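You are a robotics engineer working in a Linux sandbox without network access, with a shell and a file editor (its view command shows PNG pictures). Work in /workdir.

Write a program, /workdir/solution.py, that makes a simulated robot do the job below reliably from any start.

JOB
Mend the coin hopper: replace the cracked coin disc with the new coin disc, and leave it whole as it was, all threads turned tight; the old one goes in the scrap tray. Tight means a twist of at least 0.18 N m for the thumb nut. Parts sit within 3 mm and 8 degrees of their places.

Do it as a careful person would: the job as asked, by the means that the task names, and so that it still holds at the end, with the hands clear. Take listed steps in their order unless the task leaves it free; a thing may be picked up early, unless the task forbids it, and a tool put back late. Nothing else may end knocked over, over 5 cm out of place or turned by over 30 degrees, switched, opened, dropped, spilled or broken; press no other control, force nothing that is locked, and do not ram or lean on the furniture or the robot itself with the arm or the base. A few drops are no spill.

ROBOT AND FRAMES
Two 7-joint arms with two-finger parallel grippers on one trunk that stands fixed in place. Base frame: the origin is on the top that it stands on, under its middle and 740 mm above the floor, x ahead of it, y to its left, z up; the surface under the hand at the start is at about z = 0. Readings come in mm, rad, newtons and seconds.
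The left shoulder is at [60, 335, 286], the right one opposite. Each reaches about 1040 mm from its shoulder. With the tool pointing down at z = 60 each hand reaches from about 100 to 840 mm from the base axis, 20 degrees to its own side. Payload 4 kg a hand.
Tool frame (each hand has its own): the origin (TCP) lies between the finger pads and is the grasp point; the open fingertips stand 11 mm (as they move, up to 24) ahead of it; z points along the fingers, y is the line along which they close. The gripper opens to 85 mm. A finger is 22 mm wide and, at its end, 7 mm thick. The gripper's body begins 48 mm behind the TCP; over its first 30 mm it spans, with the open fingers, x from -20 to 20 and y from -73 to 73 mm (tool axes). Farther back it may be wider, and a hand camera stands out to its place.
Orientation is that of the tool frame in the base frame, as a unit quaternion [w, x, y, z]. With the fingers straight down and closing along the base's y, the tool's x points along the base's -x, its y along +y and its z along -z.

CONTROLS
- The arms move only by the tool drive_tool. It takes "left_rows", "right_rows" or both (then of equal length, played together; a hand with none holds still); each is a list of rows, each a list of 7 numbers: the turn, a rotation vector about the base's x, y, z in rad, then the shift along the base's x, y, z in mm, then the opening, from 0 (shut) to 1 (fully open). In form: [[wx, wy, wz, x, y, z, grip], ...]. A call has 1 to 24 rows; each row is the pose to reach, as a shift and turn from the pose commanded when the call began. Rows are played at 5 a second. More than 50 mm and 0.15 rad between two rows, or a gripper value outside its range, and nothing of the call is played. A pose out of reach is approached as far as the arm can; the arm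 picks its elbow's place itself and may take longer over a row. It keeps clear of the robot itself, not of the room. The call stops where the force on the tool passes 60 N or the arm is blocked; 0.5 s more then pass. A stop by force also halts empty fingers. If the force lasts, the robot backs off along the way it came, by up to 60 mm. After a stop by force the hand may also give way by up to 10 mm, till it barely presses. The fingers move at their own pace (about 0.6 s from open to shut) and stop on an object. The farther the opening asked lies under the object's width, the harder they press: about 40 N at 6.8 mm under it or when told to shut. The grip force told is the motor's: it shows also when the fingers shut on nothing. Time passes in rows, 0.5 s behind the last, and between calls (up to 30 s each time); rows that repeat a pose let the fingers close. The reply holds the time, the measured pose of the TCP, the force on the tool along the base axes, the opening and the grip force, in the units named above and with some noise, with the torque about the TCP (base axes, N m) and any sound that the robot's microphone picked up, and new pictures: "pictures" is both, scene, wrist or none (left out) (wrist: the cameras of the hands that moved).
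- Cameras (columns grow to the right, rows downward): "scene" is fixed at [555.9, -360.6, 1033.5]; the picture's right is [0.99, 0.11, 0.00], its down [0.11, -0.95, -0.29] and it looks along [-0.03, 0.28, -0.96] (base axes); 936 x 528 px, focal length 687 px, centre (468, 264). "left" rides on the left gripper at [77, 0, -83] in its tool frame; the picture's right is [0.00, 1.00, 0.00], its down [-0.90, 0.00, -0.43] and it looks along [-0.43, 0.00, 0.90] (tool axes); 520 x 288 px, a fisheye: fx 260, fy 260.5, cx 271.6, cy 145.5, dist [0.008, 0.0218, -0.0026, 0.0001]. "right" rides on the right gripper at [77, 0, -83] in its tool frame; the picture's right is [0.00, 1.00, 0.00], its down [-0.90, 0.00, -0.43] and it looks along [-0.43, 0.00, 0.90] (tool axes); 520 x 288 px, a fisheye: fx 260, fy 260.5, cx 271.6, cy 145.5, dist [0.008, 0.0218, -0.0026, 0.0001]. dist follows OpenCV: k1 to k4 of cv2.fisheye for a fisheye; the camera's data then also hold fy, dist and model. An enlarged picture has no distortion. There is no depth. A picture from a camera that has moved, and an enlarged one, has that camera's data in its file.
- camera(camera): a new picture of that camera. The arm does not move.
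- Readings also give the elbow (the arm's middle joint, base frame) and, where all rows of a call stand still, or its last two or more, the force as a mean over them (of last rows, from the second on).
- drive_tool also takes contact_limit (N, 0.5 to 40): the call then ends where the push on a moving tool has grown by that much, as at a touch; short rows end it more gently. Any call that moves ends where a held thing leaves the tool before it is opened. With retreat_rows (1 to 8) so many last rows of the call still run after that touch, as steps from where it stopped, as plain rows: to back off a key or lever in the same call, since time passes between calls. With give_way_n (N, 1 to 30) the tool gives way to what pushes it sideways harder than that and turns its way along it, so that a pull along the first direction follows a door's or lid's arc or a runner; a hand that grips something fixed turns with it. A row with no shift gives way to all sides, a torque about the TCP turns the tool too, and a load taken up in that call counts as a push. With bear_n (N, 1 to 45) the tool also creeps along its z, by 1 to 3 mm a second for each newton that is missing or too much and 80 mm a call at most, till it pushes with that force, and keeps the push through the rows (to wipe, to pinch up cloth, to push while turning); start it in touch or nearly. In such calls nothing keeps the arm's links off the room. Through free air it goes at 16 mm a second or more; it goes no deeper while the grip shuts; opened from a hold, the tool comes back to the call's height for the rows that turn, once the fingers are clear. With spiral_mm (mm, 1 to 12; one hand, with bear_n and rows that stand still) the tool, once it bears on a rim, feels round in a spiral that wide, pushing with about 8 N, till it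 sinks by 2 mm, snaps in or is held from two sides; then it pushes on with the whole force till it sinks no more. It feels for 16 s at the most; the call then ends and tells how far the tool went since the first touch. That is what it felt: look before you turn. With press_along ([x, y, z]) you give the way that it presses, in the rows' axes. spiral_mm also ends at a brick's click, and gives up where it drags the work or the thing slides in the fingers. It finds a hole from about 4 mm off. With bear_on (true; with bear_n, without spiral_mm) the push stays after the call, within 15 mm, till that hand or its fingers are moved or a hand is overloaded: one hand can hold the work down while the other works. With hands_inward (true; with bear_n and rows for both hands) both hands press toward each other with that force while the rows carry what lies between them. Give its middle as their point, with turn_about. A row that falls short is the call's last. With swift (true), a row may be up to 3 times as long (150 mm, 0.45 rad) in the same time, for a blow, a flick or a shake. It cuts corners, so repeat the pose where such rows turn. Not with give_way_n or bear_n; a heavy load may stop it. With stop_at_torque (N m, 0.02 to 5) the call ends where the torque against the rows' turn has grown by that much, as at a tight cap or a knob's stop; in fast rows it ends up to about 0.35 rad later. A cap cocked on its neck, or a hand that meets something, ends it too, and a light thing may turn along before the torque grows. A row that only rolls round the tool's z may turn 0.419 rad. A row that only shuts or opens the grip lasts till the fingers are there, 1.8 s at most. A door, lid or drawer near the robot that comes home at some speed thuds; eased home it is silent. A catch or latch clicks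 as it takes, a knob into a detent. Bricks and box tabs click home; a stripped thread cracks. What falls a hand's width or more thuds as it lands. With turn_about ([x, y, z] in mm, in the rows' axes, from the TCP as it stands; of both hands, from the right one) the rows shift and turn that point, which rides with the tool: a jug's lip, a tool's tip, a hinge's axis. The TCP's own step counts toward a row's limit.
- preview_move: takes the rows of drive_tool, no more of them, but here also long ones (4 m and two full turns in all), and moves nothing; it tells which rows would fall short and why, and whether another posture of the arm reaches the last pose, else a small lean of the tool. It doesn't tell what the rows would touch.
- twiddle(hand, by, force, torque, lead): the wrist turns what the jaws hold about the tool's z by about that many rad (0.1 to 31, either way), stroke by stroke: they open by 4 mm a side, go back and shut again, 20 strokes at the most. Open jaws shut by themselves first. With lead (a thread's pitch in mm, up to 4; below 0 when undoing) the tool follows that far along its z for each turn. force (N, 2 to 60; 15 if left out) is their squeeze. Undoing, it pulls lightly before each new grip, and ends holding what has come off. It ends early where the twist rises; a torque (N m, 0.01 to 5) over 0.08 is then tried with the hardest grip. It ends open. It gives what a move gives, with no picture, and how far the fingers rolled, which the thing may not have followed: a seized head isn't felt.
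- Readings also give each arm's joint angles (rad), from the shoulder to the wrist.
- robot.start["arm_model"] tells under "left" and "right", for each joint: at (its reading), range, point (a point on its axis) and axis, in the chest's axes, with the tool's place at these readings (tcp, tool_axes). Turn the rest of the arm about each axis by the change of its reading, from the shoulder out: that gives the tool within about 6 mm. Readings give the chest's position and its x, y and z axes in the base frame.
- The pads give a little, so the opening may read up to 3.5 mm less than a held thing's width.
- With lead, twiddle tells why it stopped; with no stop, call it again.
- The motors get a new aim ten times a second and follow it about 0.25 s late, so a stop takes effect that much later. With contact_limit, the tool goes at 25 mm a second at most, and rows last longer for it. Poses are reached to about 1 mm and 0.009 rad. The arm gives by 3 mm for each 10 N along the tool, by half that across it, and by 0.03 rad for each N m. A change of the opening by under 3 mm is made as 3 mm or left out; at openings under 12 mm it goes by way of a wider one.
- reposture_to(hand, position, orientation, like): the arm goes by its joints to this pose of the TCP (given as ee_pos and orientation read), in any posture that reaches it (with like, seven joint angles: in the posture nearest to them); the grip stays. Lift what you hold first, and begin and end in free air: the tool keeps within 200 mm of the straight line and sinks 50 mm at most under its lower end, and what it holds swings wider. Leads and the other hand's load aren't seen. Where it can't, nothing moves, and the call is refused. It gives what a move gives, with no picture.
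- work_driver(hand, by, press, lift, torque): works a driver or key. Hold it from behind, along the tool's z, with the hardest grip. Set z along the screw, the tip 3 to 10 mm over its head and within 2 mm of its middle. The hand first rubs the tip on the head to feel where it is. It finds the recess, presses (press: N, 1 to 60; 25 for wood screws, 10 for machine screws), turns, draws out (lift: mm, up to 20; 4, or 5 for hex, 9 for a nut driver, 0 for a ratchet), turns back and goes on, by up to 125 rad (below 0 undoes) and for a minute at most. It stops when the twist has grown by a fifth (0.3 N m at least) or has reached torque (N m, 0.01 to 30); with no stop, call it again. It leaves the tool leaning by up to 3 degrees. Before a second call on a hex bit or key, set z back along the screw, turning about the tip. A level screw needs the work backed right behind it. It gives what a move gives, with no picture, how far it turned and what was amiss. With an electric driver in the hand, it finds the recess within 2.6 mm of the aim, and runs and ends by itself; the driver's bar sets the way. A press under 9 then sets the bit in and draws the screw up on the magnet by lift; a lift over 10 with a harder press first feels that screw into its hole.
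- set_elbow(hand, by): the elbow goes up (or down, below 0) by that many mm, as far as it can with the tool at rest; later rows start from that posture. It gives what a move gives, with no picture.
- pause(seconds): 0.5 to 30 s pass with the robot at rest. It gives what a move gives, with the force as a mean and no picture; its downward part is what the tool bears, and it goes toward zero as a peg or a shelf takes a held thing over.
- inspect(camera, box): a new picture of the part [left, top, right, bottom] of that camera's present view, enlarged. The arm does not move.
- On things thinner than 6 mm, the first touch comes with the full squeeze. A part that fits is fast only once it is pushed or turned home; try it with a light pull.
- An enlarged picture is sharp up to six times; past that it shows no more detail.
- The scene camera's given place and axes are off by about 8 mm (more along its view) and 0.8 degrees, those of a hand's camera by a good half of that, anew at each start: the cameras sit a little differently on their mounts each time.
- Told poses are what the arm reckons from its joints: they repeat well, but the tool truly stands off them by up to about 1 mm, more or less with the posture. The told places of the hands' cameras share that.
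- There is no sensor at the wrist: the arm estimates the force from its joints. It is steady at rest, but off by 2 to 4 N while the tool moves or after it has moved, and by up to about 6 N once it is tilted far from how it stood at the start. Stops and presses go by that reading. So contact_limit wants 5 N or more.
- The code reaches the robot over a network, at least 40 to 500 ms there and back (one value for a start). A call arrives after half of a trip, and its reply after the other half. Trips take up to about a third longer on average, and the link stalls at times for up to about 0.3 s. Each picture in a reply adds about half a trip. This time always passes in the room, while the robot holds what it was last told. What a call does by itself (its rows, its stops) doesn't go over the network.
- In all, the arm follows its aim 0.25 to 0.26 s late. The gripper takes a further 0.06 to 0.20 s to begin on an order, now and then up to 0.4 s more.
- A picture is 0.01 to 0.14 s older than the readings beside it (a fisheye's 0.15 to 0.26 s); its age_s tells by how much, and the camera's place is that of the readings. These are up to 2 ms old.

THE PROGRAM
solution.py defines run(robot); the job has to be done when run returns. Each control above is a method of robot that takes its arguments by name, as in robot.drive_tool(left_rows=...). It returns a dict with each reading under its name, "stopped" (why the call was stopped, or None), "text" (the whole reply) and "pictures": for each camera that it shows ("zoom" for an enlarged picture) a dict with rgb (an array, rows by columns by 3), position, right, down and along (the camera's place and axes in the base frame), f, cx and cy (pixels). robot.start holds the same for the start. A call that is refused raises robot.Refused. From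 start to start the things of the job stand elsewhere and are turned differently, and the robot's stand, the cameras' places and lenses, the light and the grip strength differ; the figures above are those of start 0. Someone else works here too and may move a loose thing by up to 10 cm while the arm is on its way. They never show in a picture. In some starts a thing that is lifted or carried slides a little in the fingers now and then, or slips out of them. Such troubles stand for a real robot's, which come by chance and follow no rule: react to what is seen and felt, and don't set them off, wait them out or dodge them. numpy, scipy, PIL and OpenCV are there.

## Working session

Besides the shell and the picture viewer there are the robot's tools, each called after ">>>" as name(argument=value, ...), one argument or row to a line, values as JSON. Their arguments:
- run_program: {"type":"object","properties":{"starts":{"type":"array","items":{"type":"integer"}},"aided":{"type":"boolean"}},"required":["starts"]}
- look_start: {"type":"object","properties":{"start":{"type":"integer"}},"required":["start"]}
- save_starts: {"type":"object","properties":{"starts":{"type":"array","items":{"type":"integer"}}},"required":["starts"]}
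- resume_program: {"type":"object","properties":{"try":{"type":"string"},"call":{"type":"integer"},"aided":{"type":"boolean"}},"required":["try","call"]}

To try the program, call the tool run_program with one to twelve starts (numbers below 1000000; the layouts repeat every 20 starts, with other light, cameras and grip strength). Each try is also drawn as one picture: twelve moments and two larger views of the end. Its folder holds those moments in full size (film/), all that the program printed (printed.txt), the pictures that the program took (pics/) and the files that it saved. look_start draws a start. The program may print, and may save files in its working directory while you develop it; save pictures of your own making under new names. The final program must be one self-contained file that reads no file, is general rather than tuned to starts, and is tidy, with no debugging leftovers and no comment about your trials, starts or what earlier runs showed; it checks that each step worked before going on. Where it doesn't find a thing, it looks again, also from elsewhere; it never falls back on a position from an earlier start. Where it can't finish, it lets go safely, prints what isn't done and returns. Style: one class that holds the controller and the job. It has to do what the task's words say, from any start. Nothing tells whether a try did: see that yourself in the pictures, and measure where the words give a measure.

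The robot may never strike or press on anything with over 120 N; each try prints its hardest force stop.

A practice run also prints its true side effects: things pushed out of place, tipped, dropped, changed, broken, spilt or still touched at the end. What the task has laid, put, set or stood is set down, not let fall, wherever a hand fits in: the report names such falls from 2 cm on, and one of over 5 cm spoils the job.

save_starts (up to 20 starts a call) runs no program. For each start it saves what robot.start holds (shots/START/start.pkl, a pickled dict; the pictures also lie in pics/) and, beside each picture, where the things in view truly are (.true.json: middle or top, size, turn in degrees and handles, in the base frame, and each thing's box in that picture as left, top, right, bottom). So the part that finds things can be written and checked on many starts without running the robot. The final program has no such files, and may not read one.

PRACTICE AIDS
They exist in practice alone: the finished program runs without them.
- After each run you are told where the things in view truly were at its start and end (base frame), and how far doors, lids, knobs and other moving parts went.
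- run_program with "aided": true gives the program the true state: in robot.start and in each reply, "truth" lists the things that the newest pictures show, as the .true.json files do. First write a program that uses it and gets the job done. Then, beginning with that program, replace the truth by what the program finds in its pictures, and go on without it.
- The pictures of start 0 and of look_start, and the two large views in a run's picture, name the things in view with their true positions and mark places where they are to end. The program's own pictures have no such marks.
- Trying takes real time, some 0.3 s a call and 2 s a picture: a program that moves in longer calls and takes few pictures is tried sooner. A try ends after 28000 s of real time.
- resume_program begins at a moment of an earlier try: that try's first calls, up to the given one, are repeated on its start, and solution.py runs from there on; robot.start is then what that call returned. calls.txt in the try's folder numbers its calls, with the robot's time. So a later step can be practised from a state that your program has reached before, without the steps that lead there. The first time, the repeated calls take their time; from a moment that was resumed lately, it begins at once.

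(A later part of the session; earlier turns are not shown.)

```bash
cd /workdir && head -c 29000 src/50_job.py
```

```text
class HopperRepair:
    """Holds the controller, what is known of the bench, and the steps of the job."""

    def __init__(self, robot):
        self.robot = robot
        self.things = make_things()
        self.trunk = trunk_solids()
        self.cameras = {name: Record(lens=make_view(picture), correction=ORIGIN)
                        for name, picture in robot.start["pictures"].items()}
        self.arms = {name: Record(name=name, shoulder=np.array(place, float), side=-np.sign(place[1]),
                                  held=None, hold=None, opening=FULL_OPENING, calibrated=False)
                     for name, place in SHOULDER.items()}
        self.read(robot.start)
        for arm in self.arms.values():
            arm.mount, arm.aim = inv(arm.pose) @ self.cameras[arm.name].lens.told, arm.pose
        self.main = None
        self.snapped = False

    # ------------------------------------------------------------ the job

    def run(self):
        things = self.things
        nuts = (things.first_nut, things.second_nut)
        steps = [("find the hopper", self.survey), ("calibrate the hand camera", self.prepare),
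                 ("find the new disc and the tray", self.find_spares)]
        steps += [(f"take off the {part.name}", self.take_off, part)
                  for part in (*nuts, things.bowl, things.cap, things.stirrer)]
        steps += [("lay the cracked disc in the scrap tray", self.scrap_old_disc)]
        steps += [(f"fit the {part.name}", self.put_on, part)
                  for part in (things.new, things.stirrer, things.cap, things.bowl, *nuts)]
        steps += [("clear the hands", self.withdraw)]
        for index, (title, step, *arguments) in enumerate(steps):
            try:
                self.attempt(title, step, arguments)
            except RuntimeError as trouble:
                self.let_go()
                print(f"Stopped: {trouble}. Not done:", "; ".join(s[0] for s in steps[index:]))
                return
        print("The hopper is mended.")

    def attempt(self, title, step, arguments):
        for number in range(7):
            try:
                if number:
                    self.recover()
                step(*arguments)
                print(f"Done: {title}.")
                return
            except (InterruptedError, self.robot.Refused) as trouble:
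                print(f"Trouble: {trouble}.")
        raise RuntimeError(f"too many tries to {title}")

    def survey(self):
        """Find the hopper and the leaflet, which also tells on which side the wall is."""
        hopper, leaflet = self.things.hopper, self.things.leaflet
        for roll in (None, 2.4, 0.8, -0.8, -2.4):
            for arm in self.arms.values() if roll else ():
                self.draw_in(arm, roll)
            views = {camera: self.picture(camera) for camera in ("scene", *self.arms)}
            for camera, view in views.items():
                if hopper.pose is None:
                    self.spot(hopper, camera, view, grid(600, 3) + (400, 0, 0))
            if hopper.pose is not None and self.spot_leaflet(views):
                if carry(inv(hopper.pose), leaflet.pose[:3, 3])[1] < 0:
                    hopper.pose = hopper.pose @ frame(yaw=TURN / 2)
                self.note_seats()
                return
        raise RuntimeError("the hopper or its leaflet can't be found")

    def note_seats(self):
        things = self.things
        offsets = {things.first_nut.name: STUD, things.second_nut.name: -STUD}
        for part in self.parts():
            part.seat = things.hopper.pose @ frame((offsets.get(part.name, 0), 0, SEAT[part.kind]))
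            if part is not things.new:
                part.pose, part.seated = part.seat, True

    def prepare(self):
        """Choose the arm for the hopper, and set the cameras right by what it measures there."""
        things = self.things
        if self.main is None:
            view = self.picture("scene")
            for thing in (things.new, things.tray):
                self.spot(thing, "scene", view, self.bench_places(thing))
            self.main = min(self.arms.values(), key=self.unfitness)
        before = things.hopper.pose
        self.park(self.other(self.main))
        self.calibrate(self.main, things.hopper)
        self.note_seats()
        if things.hopper.seen_by == "scene":
            slip, scene = things.hopper.pose @ inv(before), self.cameras["scene"]
            scene.correction = inv(scene.lens.told) @ slip @ scene.lens.told @ scene.correction
            for thing in (things.leaflet, things.new, things.tray):
                if thing.seen_by == "scene":
                    thing.pose = slip @ thing.pose

    def unfitness(self, arm):
        """How badly an arm is placed for the nuts, for the spares and for laying parts aside."""
        things = self.things
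        cost = sum(self.stroke_plan(arm, nut)[1] for nut in (things.first_nut, things.second_nut))
        for thing, penalty in ((things.new, 14), (things.tray, 7)):
            if thing.pose is not None:
                poses = upright_poses(arm, [thing.pose[:3, 3] + 80 * UP], np.arange(-2.4, 2.5, 0.8))
                cost += min(penalty, self.costs(arm, poses).min())
        places, solids = self.on_bench(grid(300, 30), 50), self.solids()
        handy = (distance(solids, places + 10 * UP) > 65) & (distance(solids, places + 220 * UP) > 110) \
            & (np.abs(norm((places - arm.shoulder)[:, :2], axis=1) - 490) < 190)
        return cost + 60 / (5 + handy.sum())

    def find_spares(self):
        for thing in (self.things.new, self.things.tray):
            if thing.pose is None:
                self.find(thing)

    def take_off(self, part):
        if part.seated:
            if part.kind == "nut":
                self.unscrew(part)
            else:
                self.take(part, [self.main])
            self.set_aside(self.main, self.main)

    def scrap_old_disc(self):
        old, tray = self.things.old, self.things.tray
        for _ in range(4):
            if self.lies_in_tray(old):
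                return
            arms = [self.main] if old.seated else self.arms.values()
            arm = self.take(old, arms, TILTS, self.tray_places())
            if arm is None and not old.seated:
                raise RuntimeError("the scrap tray is out of reach")
            if arm is None:
                self.set_aside(self.take(old, [self.main]), self.other(self.main))
                continue
            self.bring_over(arm, self.tray_places(), 45)
            if self.measure(tray, arm.name, 30):
                self.set_down(arm, self.bring_over(arm, self.tray_places(), 45))
            else:
                self.set_aside(arm, arm)
                self.find(tray)
        if not self.lies_in_tray(old):
            raise InterruptedError("the cracked disc isn't in the tray")

    def tray_places(self):
        return [self.things.tray.pose @ frame(shift + TRAY_FLOOR * UP, yaw)
                for shift in grid(8, 8) for yaw in np.arange(18) * TURN / 18]

    def lies_in_tray(self, part):
        place = carry(inv(self.things.tray.pose), part.pose[:3, 3])
        return not part.seated and np.abs(place[:2]).max() < 25

    def put_on(self, part):
        seats = [part.seat @ frame(yaw=k * TURN / 4) for k in range(4 if part.kind == "disc" else 1)]
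        if not part.fitted:
            self.fetch(part, [] if part.kind == "nut" else seats)
            if part.kind == "nut":
                self.start_nut(part)
            else:
                self.slide_on(part, seats)
            part.seated = part.fitted = True
        if part.kind == "nut":
            self.tighten(part)
        self.check_seated(part)

    def fetch(self, part, seats):
        """Get a part upright into the main hand; from an awkward place it is first brought near."""
        for _ in range(3):
            if self.take(part, [self.main], (0,), seats):
                return
            fetcher = self.take(part, self.arms.values(), TILTS)
            if fetcher is None:
                break
            self.set_aside(fetcher, self.main)
        raise RuntimeError(f"the {part.name} is out of reach")

    def withdraw(self):
        self.travel(self.main, self.vantage(self.main, self.things.hopper.pose[:3, 3], 260))

    # ------------------------------------------------------------ fitting parts

    def slide_on(self, part, seats):
        """Lower a held part over the spindle or the studs; where it hangs up, try a little aside."""
        arm = self.main
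        seat = self.bring_over(arm, seats, self.entry_height(part) + 12)
        self.snapped = False
        for x, y, turn in 1.2 * np.vstack([np.zeros((2, 3)), np.eye(3), -np.eye(3)]):
            self.check_hold(arm, 0.2)
            if self.enter(arm, seat @ frame((x, y, 0), turn / part.shape.radius)):
                break
        else:
            raise InterruptedError(f"the {part.name} doesn't go down onto its seat")
        self.release(arm)
        part.seated = True
        if part.kind == "cap" and not self.snapped:
            self.snap_home(arm, part)

    def entry_height(self, part):
        """How far over its seat a part is free of what it sits on."""
        top = {"nut": STUD_TOP, "bowl": SEAT["cap"] + 19}.get(part.kind, PIN_TOP)
        return top - SEAT[part.kind]

    def enter(self, arm, seat):
        """Lower the held part onto its seat by feel, or else draw it back; tells whether it sits.

        The bowl isn't pressed to find its way in: held by its wall, it would tip.
        """
        part, goal = arm.held, seat @ inv(arm.hold)
        ready = raised(goal, (STUD_TOP if part.kind in ("bowl", "nut") else PIN_TOP) + 3 - seat[2, 3])

        def sits():
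            return (arm.pose @ arm.hold - seat)[2, 3] < (3.5 if part.kind == "cap" else 2)

        self.settle(arm, ready, 0.35)
        self.lower(arm, raised(goal, -3), 7)
        for force in (10, 16):
            if not sits() and part.kind != "bowl":
                self.play(arm, [arm.aim] * 2, bear_n=force, spiral_mm=4, press_along=[0, 0, -1])
        if not sits():
            self.slide(arm, raised(ready, 10), 6, rest=1)
        return sits()

    def snap_home(self, arm, cap):
        """Press the cap home with shut fingertips, as that can take more than a grip holds."""
        touch = arm.aim.copy()
        touch[:3, 3] = cap.seat[:3, 3] + (cap.shape.height + FINGERTIP) * UP
        self.set_jaws(arm, 0)
        self.slide(arm, raised(touch, 10), rest=1)
        self.lower(arm, raised(touch, -4), 7)
        for force in (20, 32, 45):
            if not self.snapped:
                self.play(arm, [arm.aim] * 5, bear_n=force)
        self.slide(arm, raised(touch, HOVER - 16), 15)
        self.set_jaws(arm, cap.opening)
        if not self.snapped:
            raise InterruptedError("the cap doesn't snap home")

    def check_seated(self, part):
        arm = self.main
        if gap(arm.pose, part.seat) > 170:
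            self.travel(arm, self.vantage(arm, part.seat[:3, 3], 110))
        part.pose = part.seat
        if not self.measure(part, arm.name, 3, LOOSE):
            part.lost, part.seated, part.fitted = True, False, False
            raise InterruptedError(f"the {part.name} isn't seen on its seat")
        miss = (part.pose - part.seat)[:3, 3]
        if norm(miss[:2]) > 2.2 or miss[2] > 2 or lean_of(part.pose) > 0.07:
            part.fitted = part.kind == "nut"
            raise InterruptedError(f"the {part.name} doesn't sit right")

    # ------------------------------------------------------------ the thumb nuts

    def stroke_plan(self, arm, nut):
        """How far the hand may roll either way on a nut, and the cost; rolling swings the elbow."""
        plans = []
        for half in (1.6, 1.0, 0.6):
            poses = upright_poses(arm, [nut.seat[:3, 3] + 36 * UP], np.linspace(-half, half, 13))
            swing = 0.25 + 0.55 * half
            cost = self.costs(arm, poses, nut.opening, (-swing, swing), skip=self.assembly()).max()
            plans.append((half, cost + 3 / half))
        return min(plans, key=lambda plan: plan[1])

    def grip_on_stud(self, nut, roll):
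        """The hand turns a nut at one height all along its thread, just clear of the bowl."""
        height = SEAT["nut"] + THREAD_TURNS * PITCH + nut.tips + FINGERTIP
        return upright_poses(self.main, [(*nut.pose[:2, 3], height)], [roll])[0]

    def stroke(self, arm, nut, angle, opening, sink=None):
        """Set the jaws, then roll them about the nut's axis, along the thread's lead."""
        arm.opening = opening
        axis = frame(nut.seat[:3, 3])
        rise = PITCH * angle / TURN if sink is None else -sink
        off_axis = norm((arm.aim - axis)[:2, 3])
        count = math.ceil(abs(angle) / np.clip(1.2 / (off_axis + 0.1), 0.148, 0.4))
        return self.play(arm, [axis @ frame(rise * share * UP, angle * share) @ inv(axis) @ arm.aim
                               for share in (0, *np.arange(1, count + 1) / count, 1)])

    def swing_back(self, arm, nut, roll):
        """Let go of a nut on its stud and roll the open hand round it."""
        arm.opening = nut.opening
        now = self.coordinates(arm)[3]
        rolls = np.linspace(now, roll, math.ceil(abs(roll - now) / 0.4) + 1)
        self.play(arm, [arm.aim] + [self.grip_on_stud(nut, each) for each in (*rolls, roll)])
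        self.trim(arm)

    def holds_fast(self, arm):
        """Pull lightly at what the hand grips."""
        start, aim = arm.pose, arm.aim
        self.slide(arm, raised(aim, 6), 2.5, contact_limit=9)
        fast = (arm.pose - start)[2, 3] < 2.5
        if fast:
            self.slide(arm, aim)
        return fast

    def reach_for_nut(self, nut):
        """Bring the open fingers round a nut on its stud, with the hand midway in its roll."""
        arm = self.main
        self.travel(arm, raised(self.grip_on_stud(nut, 0), HOVER), nut.opening)
        if not self.measure(nut, arm.name, 4, LOOSE):
            raise InterruptedError(f"the {nut.name} isn't seen on its stud")
        nut.seat = frame((*nut.pose[:2, 3], SEAT["nut"]))
        nut.pose = raised(nut.seat, max(0, nut.pose[2, 3] - SEAT["nut"] - 0.6))
        self.descend(arm, self.grip_on_stud(nut, 0))

    def unscrew(self, nut):
        arm = self.main
        half = self.stroke_plan(arm, nut)[0]
        self.reach_for_nut(nut)
        while True:
            self.swing_back(arm, nut, -half)
            self.stroke(arm, nut, 2 * half, 0)
            self.check_grip(arm, nut)
            nut.pose = raised(nut.pose, PITCH * 2 * half / TURN)
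            turns = (nut.pose - nut.seat)[2, 3] / PITCH
            if turns > THREAD_TURNS - 0.3 and not self.holds_fast(arm):
                break
            if turns > THREAD_TURNS + 2:
                raise InterruptedError(f"the {nut.name} doesn't come off")
        arm.held, arm.hold, nut.seated = nut, inv(grip_on(nut, 0, 0, 1)), False
        self.slide(arm, raised(arm.aim, 14))

    def start_nut(self, nut):
        """Set a held nut on its stud and turn it till the thread has taken."""
        arm = self.main
        half = self.stroke_plan(arm, nut)[0]
        rest = nut.seat[:3, 3] + THREAD_TURNS * PITCH * UP
        tool = upright_poses(arm, [rest], [0])[0]
        self.bring_over(arm, [frame(rest, yaw_of(tool @ arm.hold))], 24)
        self.stroke(arm, nut, half, 0, 0)
        self.check_hold(arm, 0.05)
        if not self.enter(arm, frame(rest, yaw_of(arm.pose @ arm.hold))):
            raise InterruptedError(f"the {nut.name} doesn't go onto its stud")
        for _ in range(3):
            self.stroke(arm, nut, -2 * half, 0, 1 + PITCH * 2 * half / TURN)
            if self.holds_fast(arm):
                nut.pose, arm.held = frame(rest - UP * PITCH * 2 * half / TURN), None
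                return self.set_jaws(arm, nut.opening)
            self.lower(arm, raised(arm.aim, -9), 7)
            self.stroke(arm, nut, 2 * half, 0, 0)
        raise InterruptedError(f"the thread of the {nut.name} doesn't take")

    def tighten(self, nut):
        """Run a nut down with a light grip, then turn it with the hardest till that slips."""
        arm = self.main
        half = self.stroke_plan(arm, nut)[0]
        if gap(arm.pose, self.grip_on_stud(nut, 0)) > 6:
            self.reach_for_nut(nut)
        tight_rounds = 0
        for _ in range(math.ceil((THREAD_TURNS + 3) * TURN / (2 * half))):
            left = (nut.pose - nut.seat)[2, 3]
            self.swing_back(arm, nut, half)
            if left > 0.1 * PITCH:
                self.stroke(arm, nut, -2 * half, nut.width - 5)
                self.check_grip(arm, nut)
                nut.pose = raised(nut.seat, max(0, left - PITCH * 2 * half / TURN))
                continue
            self.stroke(arm, nut, -2 * half, 0, 0)
            self.check_grip(arm, nut)
            tight_rounds += self.bears_twist(arm, nut)
            if tight_rounds == 2:
                return self.slide(arm, raised(arm.aim, HOVER), rest=1)
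        raise InterruptedError(f"the {nut.name} doesn't get tight")

    def bears_twist(self, arm, nut):
        """Whether a nut resists with more than the twist asked for.

        The twist is the torque that goes as the jaws open. It swings as the fingers ride over the
        nut's ribs, so it is tried at several places.
        """
        self.swing_back(arm, nut, 0.5)
        for _ in range(9):
            self.stroke(arm, nut, -0.11, 0, 0)
            gripping = arm.torque[2]
            self.set_jaws(arm, nut.opening)
            if gripping - arm.torque[2] > 1.2 * TIGHT:
                return True
        return False

    # ------------------------------------------------------------ picking and placing

    def take(self, part, arms, tilts=(0,), places=()):
        """Pick a part up so that it can be put at one of the places; gives the arm, if any can."""
        for _ in range(6):
            arm, grip = self.choose_grip(part, arms, tilts, places)
            if arm is None:
                return None
            expected = part.pose
            if not arm.calibrated:
                self.calibrate(arm, part)
            self.travel(arm, raised(part.pose @ grip, HOVER), part.opening)
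            if not self.measure(part, arm.name, 3 if part.seated else 14):
                if part.seated:
                    raise InterruptedError(f"the {part.name} isn't seen on the hopper")
                self.find(part)
            elif gap(expected, part.pose) < 10 and norm(turn_between(expected, part.pose)) < 0.2:
                break
        else:
            raise InterruptedError(f"the {part.name} isn't where it was seen")
        self.descend(arm, part.pose @ grip)
        self.set_jaws(arm, 0)
        self.check_grip(arm, part)
        arm.held, arm.hold = part, inv(arm.pose) @ part.pose
        if part.seated:
            self.lift_off(arm, part)
        else:
            self.slide(arm, raised(arm.aim, 42 if self.lies_in_tray(part) else 25), 20)
        return arm

    def lift_off(self, arm, part):
        """Draw a part straight up from the hopper, noting exactly where it sat."""
        things = self.things
        if part is things.cap and gap(part.pose, part.seat) < 1.5:
            for mate in (things.new, things.old, things.stirrer, things.cap):
                mate.seat = frame((*part.pose[:2, 3], SEAT[mate.kind]), yaw_of(mate.seat))
        start = arm.aim
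        self.slide(arm, raised(start, 18), 4)
        part.seated = False
        self.slide(arm, raised(start, self.entry_height(part) + 14), 14)
        self.check_hold(arm, 0.6)

    def choose_grip(self, part, arms, tilts, places):
        best = (np.inf, None, None)
        skip = self.assembly() if part.seated else [part]
        for arm in arms:
            for tilt in tilts:
                grips = np.array([grip_on(part, spin, tilt, side) for spin in part.spins
                                  for side in ((1, -1) if part.aside else (1,))])
                lift = self.entry_height(part) + 14 if part.seated else 0
                costs = self.dip_costs(arm, part.pose @ grips, part.opening, skip, max(HOVER, lift))
                costs += 30 * abs(tilt) + 12 * (arm is not self.main)
                if costs.min() >= best[0]:
                    continue
                if len(places) > 4:
                    costs += self.place_costs(arm, part, inv(grips[0]), places).min()
                elif places:
                    costs += [self.place_costs(arm, part, inv(grip), places).min() for grip in grips]
                number = self.cheapest(arm, raised(part.pose @ grips, HOVER),
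                                       np.where(costs < best[0], costs, np.inf), part.opening)
                if number is not None:
                    best = (costs[number], arm, grips[number])
        return best[1:]

    def place_costs(self, arm, part, hold, places):
        on_hopper = places[0][2, 3] > 30
        skip = [part, *self.assembly()] if on_hopper else [part]
        lift = self.entry_height(part) + 12 if on_hopper else 0
        return self.dip_costs(arm, np.array(places) @ inv(hold), part.opening, skip, max(HOVER, lift))

    def dip_costs(self, arm, poses, opening, skip, lift):
        """The cost of coming straight down to each of some poses."""
        return np.maximum(self.costs(arm, poses, opening, skip=skip),
                          self.costs(arm, raised(poses, lift), opening, skip=skip))

    def bring_over(self, arm, places, height, extra=0):
        """Carry the held part to some height over the handiest of some places, and tell which."""
        poses = np.array(places) @ inv(arm.hold)
        costs = self.place_costs(arm, arm.held, arm.hold, places) + extra \
            + 0.5 * np.abs(coordinates_of(arm, poses)[:, 3] - self.coordinates(arm)[3])
        number = self.cheapest(arm, raised(poses, height), costs, arm.opening)
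        if number is None:
            raise InterruptedError(f"the {arm.held.name} can't be put down as it is held")
        self.travel(arm, raised(poses[number], height))
        return places[number]

    def set_aside(self, arm, taker):
        """Set the held part down on a free place of the bench, in easy reach of the next taker."""
        part, hopper = arm.held, self.things.hopper
        points = self.on_bench(grid(500, 30), part.shape.radius + 50)
        solids = self.solids([part]) + [placed(block(ORIGIN, (-63, -63, 0), (63, 63, 35)),
                                               self.things.tray.pose)]
        points = points[distance(solids, points + 10 * UP) > min(part.shape.radius, 52) + 40]
        away = norm(points - hopper.pose[:3, 3], axis=1) / 60
        for worker in (arm,) if taker is arm else (arm, taker):
            radius = norm((points - worker.shoulder)[:, :2], axis=1)
            poses = upright_poses(worker, points + (part.tips + FINGERTIP) * UP, (-1.2, 0, 1.2))
            costs = self.costs(worker, poses, part.opening, skip=[part]).reshape(-1, 3).min(1)
            away += (np.maximum(0, np.abs(radius - 490) - 120) / 40) ** 2 + np.minimum(costs, 100)
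        order = np.argsort(away)[:60]
        heading = yaw_of(arm.pose @ arm.hold) - self.coordinates(arm)[[0, 3]].sum()
        places = [frame(point, heading + math.atan2(*(point - arm.shoulder)[1::-1]) + roll)
                  for point in points[order] for roll in np.arange(-2.4, 2.5, 0.6)]
        room = distance(solids, np.array([carry(place, outline(part)) for place in places])).min(1)
        extra = np.repeat(away[order], 9) + (np.maximum(0, 60 - room) / 12) ** 2
        self.set_down(arm, self.bring_over(arm, places, 25, np.where(room > 25, extra, np.inf)))

    def set_down(self, arm, place):
        part = arm.held
        self.check_hold(arm, 0.6)
        goal = place @ inv(arm.hold)
        self.slide(arm, raised(goal, 9), 12, contact_limit=9)
        if not any(self.lower(arm, raised(goal, -depth), limit) and (arm.pose - goal)[2, 3] < 3
                   for depth, limit in ((4, 6), (9, 9))):
            raise InterruptedError(f"the {part.name} doesn't come to rest where it should")
        self.release(arm)
        part.pose = frame((*part.pose[:2, 3], place[2, 3]), yaw_of(part.pose))
        if not self.measure(part, arm.name, 8):
            self.find(part)

    def release(self, arm):
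        part, arm.held = arm.held, None
        part.pose = arm.pose @ arm.hold
        self.set_jaws(arm, part.opening)
        self.slide(arm, raised(arm.aim, HOVER), 22, rest=2)
        self.trim(arm)

    def descend(self, arm, goal):
        """Bring the open fingers down round a part, feeling for anything in the way."""
        self.slide(arm, raised(goal, 28), rest=1)
        self.trim(arm)
        if self.lower(arm, goal, 8) and self.lower(arm, goal, 12):
            raise InterruptedError("the fingers met something on their way down")
        self.settle(arm, goal, 1)

    def check_grip(self, arm, part):
        if not part.width - 3 < arm.width < part.width + 3:
            raise InterruptedError(f"the fingers aren't on the {part.name} as they should be")

    def check_hold(self, arm, most_lean):
        """Measure how the held part lies in the fingers."""
        part = arm.held
        view = self.zoom(arm.name, arm.pose @ arm.hold, part, 6) or self.picture(arm.name)
        tool = view.told @ inv(arm.mount)
        freedom = (2, 2, 3, 0.03, 0.03, 0.1 if part.shape.period else 1e-5)
        found = fit(view, part.shape, tool @ arm.hold, freedom, 2)
        if found.share < 0.6:
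            pivots = [tool @ frame((0, 0, 18)) @ motion([0, 0, 0, 0, angle, 0]) @ frame((0, 0, -18))
                      @ arm.hold for angle in np.arange(-0.6, 0.61, 0.1)]
            poses = [turned for pose in pivots for turned in turned_copies(part.shape, pose, 0.2)]
            offsets = grid(12, 1.5)[:, [0, 2, 1]] @ tool[:3, :3].T
            found = max([found] + [fit(view, part.shape, pose, freedom, 2)
                                   for pose in search(view, part.shape, poses, offsets, 1.5)],
                        key=lambda result: result.share)
        if found.share < 0.45:
            raise InterruptedError(f"the {part.name} isn't seen in the fingers")
        arm.hold = inv(tool) @ found.pose
        if lean_of(found.pose) > most_lean:
            raise InterruptedError(f"the {part.name} has slid in the fingers")

    # ------------------------------------------------------------ troubles

    def recover(self):
        """Free the hands, and find whatever has gone astray."""
        for arm in self.arms.values():
            if arm.held is None and arm.opening < 30:
                self.set_jaws(arm, 35)
            if arm.pose[2, 3] < 160:
                self.slide(arm, raised(arm.pose, min(60, 165 - arm.pose[2, 3])), 15)
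            if arm.held is not None:
                self.set_aside(arm, self.main)
        for part in self.parts():
            if part.lost and not self.find_on_hopper(part):
                self.find(part)

    def find_on_hopper(self, part):
        """Look whether a part that was lost over its seat has fallen back onto it."""
        arm = self.main
        if norm((part.pose - part.seat)[:2, 3]) > 20:
            return False
        if gap(arm.pose, part.seat) > 170:
            self.travel(arm, self.vantage(arm, part.seat[:3, 3], 110))
        for height in range(0, self.entry_height(part) + 1, 12):
            pose = frame(part.seat[:3, 3] + height * UP, yaw_of(part.pose))
            found = self.sight(part, arm.name, pose, 8, LOOSE)[1]
            if found:
                part.pose, part.seated, part.lost = found.pose, True, False
                return True
        return False

    def let_go(self):
        """End safely: nothing held, and the hands lifted clear."""
        for action in (self.recover, self.withdraw) if self.main else ():
            try:
                action()
            except (InterruptedError, RuntimeError, self.robot.Refused) as trouble:
                print(f"Trouble: {trouble}.")

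    # ------------------------------------------------------------ looking

    def picture(self, camera):
        reply = self.robot.camera(camera=camera)
        return self.view_of(camera, reply["pictures"][camera])

    def view_of(self, camera, picture):
        view = make_view(picture, self.cameras[camera].correction)
        if camera in self.arms:
            arm = self.arms[camera]
            view.hidden = finger_blocks(view.told @ inv(arm.mount), arm.width)
        return view

    def zoom(self, camera, pose, thing, margin):
        """An enlarged picture of a thing at a pose, or None if that lies out of the camera's view."""
        lens = self.cameras[camera].lens
        told = self.arms[camera].pose @ self.arms[camera].mount if camera in self.arms else lens.told
        points = carry(pose, thing.shape.edges[::3, :3])
        points = (points[:, None] + mar
```

```bash
cd /workdir && tail -c +28700 src/50_job.py
```

```text
 at a pose, or None if that lies out of the camera's view."""
        lens = self.cameras[camera].lens
        told = self.arms[camera].pose @ self.arms[camera].mount if camera in self.arms else lens.told
        points = carry(pose, thing.shape.edges[::3, :3])
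        points = (points[:, None] + margin * np.vstack([np.eye(3), -np.eye(3)])).reshape(-1, 3)
        pixels = project(lens, points, told @ self.cameras[camera].correction)
        if inside(lens, pixels).mean() < 0.4:
            return None
        size = np.array(lens.rgb.shape[1::-1])
        box = np.r_[np.maximum(pixels.min(0) - 3, 0), np.minimum(pixels.max(0) + 4, size - 1)]
        reply = self.robot.inspect(camera=camera, box=[int(value) for value in box])
        return self.view_of(camera, reply["pictures"]["zoom"])

    def sight(self, thing, camera, pose, reach, freedom=LYING):
        """A close look for a thing within some reach of a pose: the view and the fit, if good."""
        view, shape = self.zoom(camera, pose, thing, reach + 3), thing.shape
        if view is None:
            return None, None
        for arm in self.arms.values():
            if arm.held is not None:
                view.hidden += [placed(solid, arm.pose @ arm.hold) for solid in arm.held.bulk]
        freedom = (*freedom[:5], freedom[5] if shape.period else 1e-5)
        step = max(min(shape.step, 2), 1.5 / pixels_per_mm(view, pose[:3, 3]))
        depths = 8 * np.arange(-round(freedom[2] / 5), round(freedom[2] / 5) + 1)
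        poses = [shifted(turned, depth * unit((pose - view.pose)[:3, 3])) for depth in depths
                 for turned in turned_copies(shape, pose, reach / min(shape.radius, 100))]
        starts = [pose] + search(view, shape, poses, grid(reach, step), step)
        found = max((fit(view, shape, start, freedom, 1.3 * step) for start in starts),
                    key=lambda result: result.share)
        return view, found if found.share > 0.45 and found.shown > 0.25 else None

    def measure(self, thing, camera, reach, freedom=LYING):
        found = self.sight(thing, camera, thing.pose, reach, freedom)[1]
        if found:
            thing.pose = found.pose
        return found is not None

    def spot(self, thing, camera, view, places):
        """Look for a thing among places in a wide picture, and make sure of it in a close one."""
        shape, step = thing.shape, max(3, thing.shape.step)
        poses = turned_copies(shape, frame(yaw=0 if thing.pose is None else yaw_of(thing.pose)))
        for pose in search(view, shape, poses, coloured_places(view, shape, places), step, 3, 40):
            close, found = self.sight(thing, camera, pose, 9, ROUGH)
            if found and (found.share > 0.62 or thing is not self.things.hopper):
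                thing.pose, thing.seen_by, thing.lost = grounded(close, shape, found.pose), camera, False
                return True
        return False

    def spot_leaflet(self, views):
        """Look for the leaflet on either side of the hopper, and trust the best view of it."""
        leaflet, shape = self.things.leaflet, self.things.leaflet.shape
        sides = [turned_copies(shape, self.things.hopper.pose @ frame(yaw=yaw) @ frame((0, 170, 0)), 0.4)
                 for yaw in (0, TURN / 2)]
        fits = [(fit(view, shape, pose, ROUGH, 7), camera) for camera, view in views.items()
                for poses in sides for pose in search(view, shape, poses, grid(200, 5), 5)]
        best, camera = max(fits, key=lambda entry: entry[0].share ** 2 * entry[0].shown)
        if best.share > 0.55 and best.shown > 0.3:
            leaflet.pose, leaflet.seen_by = grounded(views[camera], shape, best.pose), camera
        return leaflet.pose is not None

    def bench_places(self, thing):
        """Where on the bench a thing could lie, beside all that is known to be there."""
        places = self.on_bench(grid(750, 3), 0)
        others = [thing, *self.assembly()[1:]]
        return places[distance(self.solids(others), places + 8 * UP) > 6]

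    def on_bench(self, offsets, margin):
        within = ((offsets[:, :2] > BENCH[0] + margin) & (offsets[:, :2] < BENCH[1] - margin)).all(1)
        return carry(self.things.hopper.pose, offsets[within])

    def find(self, thing):
        """Search the bench for a thing: from where the hand is, from the scene, then from above."""
        arm, hopper = self.main, self.things.hopper
        places = self.bench_places(thing)
        posts = self.on_bench(grid(500, 220), 120)
        last = (hopper.pose if thing.pose is None else thing.pose)[:3, 3] * (1, 1, 0)
        posts = [None, last, *posts[np.argsort(norm(posts - last, axis=1))]]
        for number, post in enumerate(posts):
            if post is not None:
                pose = self.vantage(arm, post, 240)
                if pose is None:
                    continue
                self.travel(arm, pose, FULL_OPENING)
            for camera in (arm.name, "scene") if number < 4 else (arm.name,):
                if self.spot(thing, camera, self.picture(camera), places):
                    return
        raise RuntimeError(f"the {thing.name} can't be found")

    def vantage(self, arm, point, height, rolls=np.arange(-2.4, 2.5, 0.8), aside=0):
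        """A pose from which the hand camera has a good view of a point, if there is one."""
        points = [point + offset + UP * height * share
                  for offset in grid(200, 40) for share in (1, 0.8, 1.25)]
        poses = upright_poses(arm, points, rolls)
        seen = np.array([carry(inv(pose), point) for pose in poses])
        ahead, across = ((seen[:, :2] - (77, 0)) / (seen[:, 2:] + 83)).T
        costs = ((ahead + 0.3) / 0.22) ** 2 + ((across - aside) / 0.2) ** 2 \
            + 8 * np.abs(seen[:, 2] / height - 1) + self.costs(arm, poses, FULL_OPENING)
        costs[(ahead > -0.08) | (ahead < -0.95) | (np.abs(across) > 0.85)] = np.inf
        number = self.cheapest(arm, poses, costs, FULL_OPENING)
        return None if number is None else poses[number]

    def calibrate(self, arm, thing):
        """Find how the hand camera truly sits, from views of one thing with the hand rolled round."""
        camera, sightings = self.cameras[arm.name], []
        way = -1 if self.coordinates(arm)[3] < 0 else 1
        views = ((2.2, 1.0, 0.15), (0.75, 0.65, -0.15), (-0.75, 1.0, -0.15), (-2.2, 0.65, 0.15))
        for roll, share, aside in views:
            pose = self.vantage(arm, thing.pose[:3, 3] + UP * thing.shape.height * 0.7, 170 * share,
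                                way * roll + np.array([0, -0.35, 0.35]), aside)
            if pose is None:
                continue
            self.travel(arm, pose, FULL_OPENING)
            view, found = self.sight(thing, arm.name, thing.pose, 16 if sightings else 50, LOOSE)
            if found:
                sightings.append((view.told, inv(view.pose) @ found.pose))
                camera.correction, thing.pose, misfit = solve_hand_eye(sightings, thing.pose, thing.shape)
        if len(sightings) < 2 or misfit > 6:
            raise InterruptedError(f"the views of the {thing.name} are too few or don't agree")
        arm.calibrated = True

    # ------------------------------------------------------------ keeping clear

    def parts(self):
        return [thing for thing in vars(self.things).values() if thing.width]

    def assembly(self):
        return [self.things.hopper] + [part for part in self.parts() if part.seated]

    def other(self, arm):
        return self.arms["left" if arm.name == "right" else "right"]

    def solids(self, skip=()):
        """All that stands on the bench, but for what is skipped or held."""
        skip = [thing.name for thing in (*skip, *(arm.held for arm in self.arms.values())) if thing]
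        solids = self.trunk + [placed(solid, thing.pose) for thing in vars(self.things).values()
                               if thing.pose is not None and not thing.lost and thing.name not in skip
                               for solid in thing.bulk]
        if self.things.leaflet.pose is not None:
            wall = BENCH[1, 1]
            solids.append(block(self.things.hopper.pose, (-1500, wall, 0), (1500, wall + 500, 1000)))
        return solids

    def arm_solids(self, arm):
        wrist = carry(arm.pose, (0, 0, -HAND))
        return [rod(arm.shoulder, arm.elbow, 52), rod(arm.elbow, wrist, 52)] \
            + [block(arm.pose, ball[:3], ball[:3], ball[3]) for ball in hand_balls(arm.width)]

    def clearance(self, arm, poses, solids, opening, swings=(-0.5, 0.5), load=()):
        """The room round each ball of arm, hand and load; fingers and load need less of it."""
        middles, radii = body_balls(arm, poses, opening, swings, load)
        room = distance(solids, middles) - radii
        return np.where(radii > 20, np.minimum(room, middles[..., 2] - radii + 10), 1.6 * room)

    def costs(self, arm, poses, opening=36, swings=(-0.5, 0.5), skip=()):
        """How awkward poses are: cramped, near the end of the reach or far rolled."""
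        reach = reach_left(arm, poses)
        costs = np.full(len(poses), np.inf)
        if (reach > 0).any():
            poses = poses[reach > 0]
            room = self.clearance(arm, poses, self.solids(skip), opening, swings).min(1)
            rolls = coordinates_of(arm, poses)[:, 3]
            costs[reach > 0] = np.where(room > 2, (np.maximum(0, 45 - room) / 9) ** 2, np.inf) \
                + (np.maximum(0, 45 - reach[reach > 0]) / 18) ** 2 + (rolls / 2) ** 2
        return costs

    def cheapest(self, arm, poses, costs, opening):
        """The number of the cheapest pose, if any; a tight way adds to it and to those like it."""
        tolls, tried = np.zeros(len(poses)), {}
        for _ in range(12):
            number = np.argmin(costs + tolls)
            if number in tried or not np.isfinite(costs[number] + tolls[number]):
                break
            route = self.route(arm, poses[number], opening)
            unlike = np.abs(poses - poses[number])
            alike = (unlike[:, :3, 3].max(1) < 65) & (unlike[:, :3, :3].max((1, 2)) < 0.8)
            tolls[alike] = (max(0, route.lack - 4) / 4) ** 2 if route else np.inf
            tried[number] = costs[number] + tolls[number]
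        return min((number for number in tried if np.isfinite(tried[number])), key=tried.get,
                   default=None)

    def park(self, arm, busy=()):
        """Lift an arm out of the way of the other's work on the hopper and at other poses."""
        things = self.things
        places = [thing.pose[:3, 3] * (1, 1, 0) + 150 * UP
                  for thing in (things.first_nut, things.second_nut, things.new, things.tray)
                  if thing.pose is not None]
        self.unwind(arm)
        self.go_aloft(arm, [*upright_poses(self.other(arm), places, [0]), *busy])

    def go_aloft(self, arm, busy):
        """Lift a hand to a place near by that is clear of the other arm at some poses."""
        other = self.other(arm)
        work = body_balls(other, np.array(busy), 60, (-0.9, 0.9))[0].reshape(-1, 3)
        roll = np.clip(self.coordinates(arm)[3], -2.6, 2.6)
        poses = poses_at(arm, np.array([(bearing, FOREARM + 80, PARKED, roll, 0, 0)
                                        for bearing in np.arange(-1.5, 1.55, 0.1)]))
        middles = body_balls(arm, poses, arm.opening, (0,))[0]
        apart = norm(middles[:, :, None] - work, axis=-1).min((1, 2))
        costs = self.costs(arm, poses, arm.opening, (-0.15, 0.15)) \
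            + (np.maximum(0, 300 - apart) / 40) ** 2 \
            + norm(poses[:, :3, 3] - arm.pose[:3, 3], axis=1) / 200
        self.raise_elbow(arm, 25)
        for pose in poses[costs.argsort()][:np.isfinite(costs).sum()]:
            route = self.route(arm, pose, arm.opening, self.arm_solids(other))
            if route:
                self.take_route(arm, route, arm.opening)
                return self.raise_elbow(arm, 25)
        raise InterruptedError(f"the {arm.name} arm can't make way")

    def unwind(self, arm):
        """Turn the joints of a shoulder back if they have gone round."""
        if arm.joints[1] > 0 and abs(arm.joints[2]) < 2.2:
            return
        self.go_aloft(arm, [self.other(arm).pose])
        bearing, _, _, roll = self.coordinates(arm)[:4] * arm.side
        self.read(self.robot.reposture_to(
            hand=arm.name, position=arm.pose[:3, 3].tolist(),
            orientation=np.roll(Rotation.from_matrix(arm.pose[:3, :3]).as_quat(), 1).tolist(),
            like=[float(bearing), 0.25, 0, 1.3, 0, 1.6, float(roll)]))
        arm.aim = arm.pose

    def draw_in(self, arm, roll):
        """Lift a hand and draw it in towards its shoulder, which is safe on an unknown bench."""
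        now = self.coordinates(arm)
        high = np.array([now[0], min(now[1], 540), PARKED, *now[3:]])
        self.follow(arm, leg_poses(arm, now, high))
        self.follow(arm, leg_poses(arm, high, np.array([now[0], 320, PARKED, roll, 0, 0])), rest=2)

    # ------------------------------------------------------------ moving

    def coordinates(self, arm):
        """The hand's present coordinates; the last joint tells how far round it has rolled."""
        now = coordinates_of(arm, arm.pose[None])[0]
        joint = arm.joints[6] * arm.side
        now[3] = joint + wrap(now[3] - joint)
        return now

    def travel(self, arm, goal, opening=None):
        """Go to a pose through free air, once the other arm is out of the way."""
        if goal is None:
            raise InterruptedError("there is no place for the hand")
        self.unwind(arm)
        other, opening = self.other(arm), arm.opening if opening is None else opening
        room = self.clearance(arm, np.array([goal, raised(goal, 100)]), self.arm_solids(other), 60)
        if other.pose[2, 3] < PARKED - 50 or room.min() < 50:
            self.park(other, [goal])
        route = self.route(arm, goal, opening, self.arm_solids(other))
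        barred = None if route else self.route(arm, goal, opening)
        if barred:
            self.park(other, [goal, *np.vstack(barred.legs)[::3]])
            route = self.route(arm, goal, opening, self.arm_solids(other))
        if not route:
            raise InterruptedError("there is no clear way for the arm")
        self.take_route(arm, route, opening)

    def take_route(self, arm, route, opening):
        """Follow a route; the jaws open only on its last leg."""
        arm.opening = min(opening, arm.opening)
        for leg in route.legs[:-1]:
            self.follow(arm, leg, route.most_roll)
        arm.opening = opening
        self.follow(arm, route.legs[-1], route.most_roll, rest=2)

    def route(self, arm, goal, opening, obstacles=()):
        """The lowest way with room enough, or else the one that lacks the least, if there is any."""
        solids, opening = [*self.solids(), *obstacles], max(arm.width, opening)
        load = carry(arm.hold, outline(arm.held)) if arm.held else ()

        def room(poses, swing):
            return np.c_[self.clearance(arm, poses, solids, opening, (-swing, swing), load),
                         20 * reach_left(arm, poses) + 30].min(0)

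        ends = np.array([arm.pose, goal])
        needed, wanted = np.minimum(2, room(ends, 0.1) - 5), np.minimum(25, room(ends, 0.5) - 2)
        best = None
        for corners in ways(self.coordinates(arm), coordinates_of(arm, goal[None])[0]):
            legs = [leg_poses(arm, *pair) for pair in zip(corners, corners[1:])
                    if np.abs(np.subtract(*pair) * (400, 1, 1, 100, 100, 100)).max() > 0.3]
            poses = np.vstack([[arm.pose], *legs, [goal]])
            poses = np.vstack([poses, (poses[1:] + poses[:-1]) / 2])
            lack = (wanted - room(poses, 0.5)).max()
            if (not best or lack < best.lack - 3) and (room(poses, 0.1) > needed).all():
                roomy = (room(poses, 1.1) > wanted).all()
                best = Record(legs=legs or [[goal]], most_roll=1.4 if roomy else 0.55, lack=lack)
                if lack < 0:
                    break
        return best

    def follow(self, arm, poses, most_roll=0.55, rest=0):
        """Pass through poses, raising the elbow again wherever rolling the hand has swung it."""
        batch = []
        for number, pose in enumerate(poses, 1):
            batch.append(pose)
            rolled = wrap(coordinates_of(arm, pose[None])[0, 3] - self.coordinates(arm)[3])
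            if number == len(poses) or len(batch) == 20 or abs(rolled) > most_roll:
                self.play(arm, batch + [pose] * rest * (number == len(poses)))
                self.raise_elbow(arm)
                self.trim(arm)
                batch = []

    def raise_elbow(self, arm, slack=60):
        """Bring the elbow back to the top of its circle, where it has swung aside."""
        for _ in range(3):
            (angle, radius), before = elbow_swing(arm), arm.elbow
            if abs(angle) * radius > slack:
                self.read(self.robot.set_elbow(hand=arm.name, by=300))
            if norm(arm.elbow - before) < 5:
                return

    def slide(self, arm, goal, step=42, rest=0, **options):
        """Go straight to a pose."""
        count = math.ceil(max(gap(arm.aim, goal) / step, norm(turn_between(arm.aim, goal)) / 0.13))
        count = min(max(count, 1), 24 - rest)
        poses = between(arm.aim, goal, np.arange(1, count + 1) / count)
        return self.play(arm, poses + [goal] * rest, **options)

    def lower(self, arm, goal, limit):
        """Go down to a pose by feel; tells whether something has held the hand up."""
        stopped = self.slide(arm, goal, 4, contact_limit=limit)["stopped"]
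        if not stopped and (arm.pose - goal)[2, 3] < 1.8:
            return False
        self.ease(arm)
        return True

    def ease(self, arm):
        """Take the push off a hand that is held up."""
        if (arm.pose - arm.aim)[2, 3] > 1:
            self.play(arm, [raised(arm.aim, (arm.pose - arm.aim)[2, 3] - 0.3)])

    def settle(self, arm, goal, tolerance):
        """Go to a pose close by, and correct what the arm falls short."""
        for _ in range(4):
            if gap(arm.pose, goal) > tolerance or norm(turn_between(arm.pose, goal)) > 0.015:
                self.slide(arm, goal, 12, rest=1)
                self.trim(arm)

    def trim(self, arm):
        """In free air, count a part of what the hand is off its aim as lasting."""
        arm.aim = between(arm.aim, arm.pose, [0.4])[0]

    def set_jaws(self, arm, opening):
        arm.opening = opening
        self.play(arm, [arm.aim])

    def play(self, arm, poses, **options):
        """Pass through poses, and notice a lost part or a stop that wasn't asked for."""
        rows = [[*turn_between(arm.aim, pose), *(pose - arm.aim)[:3, 3], arm.opening / FULL_OPENING]
                for pose in poses]
        reply = self.read(self.robot.drive_tool(**{f"{arm.name}_rows": np.array(rows).tolist()},
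                                                **options))
        self.snapped |= "snap" in str(reply.get("heard"))
        short = "out of reach" in reply["text"]
        arm.aim = arm.pose if reply["stopped"] or short or "bear_n" in options else poses[-1]
        part = arm.held
        if part is not None and arm.width < max(2, part.width - 8):
            arm.held, part.pose, part.seated, part.lost = None, arm.pose @ arm.hold, False, True
            raise InterruptedError(f"the {part.name} slipped out of the fingers")
        if short or reply["stopped"] and not options:
            raise InterruptedError(reply["stopped"] or f"the {arm.name} arm falls short")
        return reply

    def read(self, reply):
        for name, arm in self.arms.items():
            w, x, y, z = reply[f"{name}_orientation"]
            arm.pose = motion([*reply[f"{name}_ee_pos"], *Rotation.from_quat([x, y, z, w]).as_rotvec()])
            arm.width, arm.torque = reply[f"{name}_grip_width"], reply[f"{name}_torque"]
            arm.joints, arm.elbow = reply[f"{name}_joint angles"], np.array(reply[f"{name}_elbow"])
        return reply


def run(robot):
    HopperRepair(robot).run()
```

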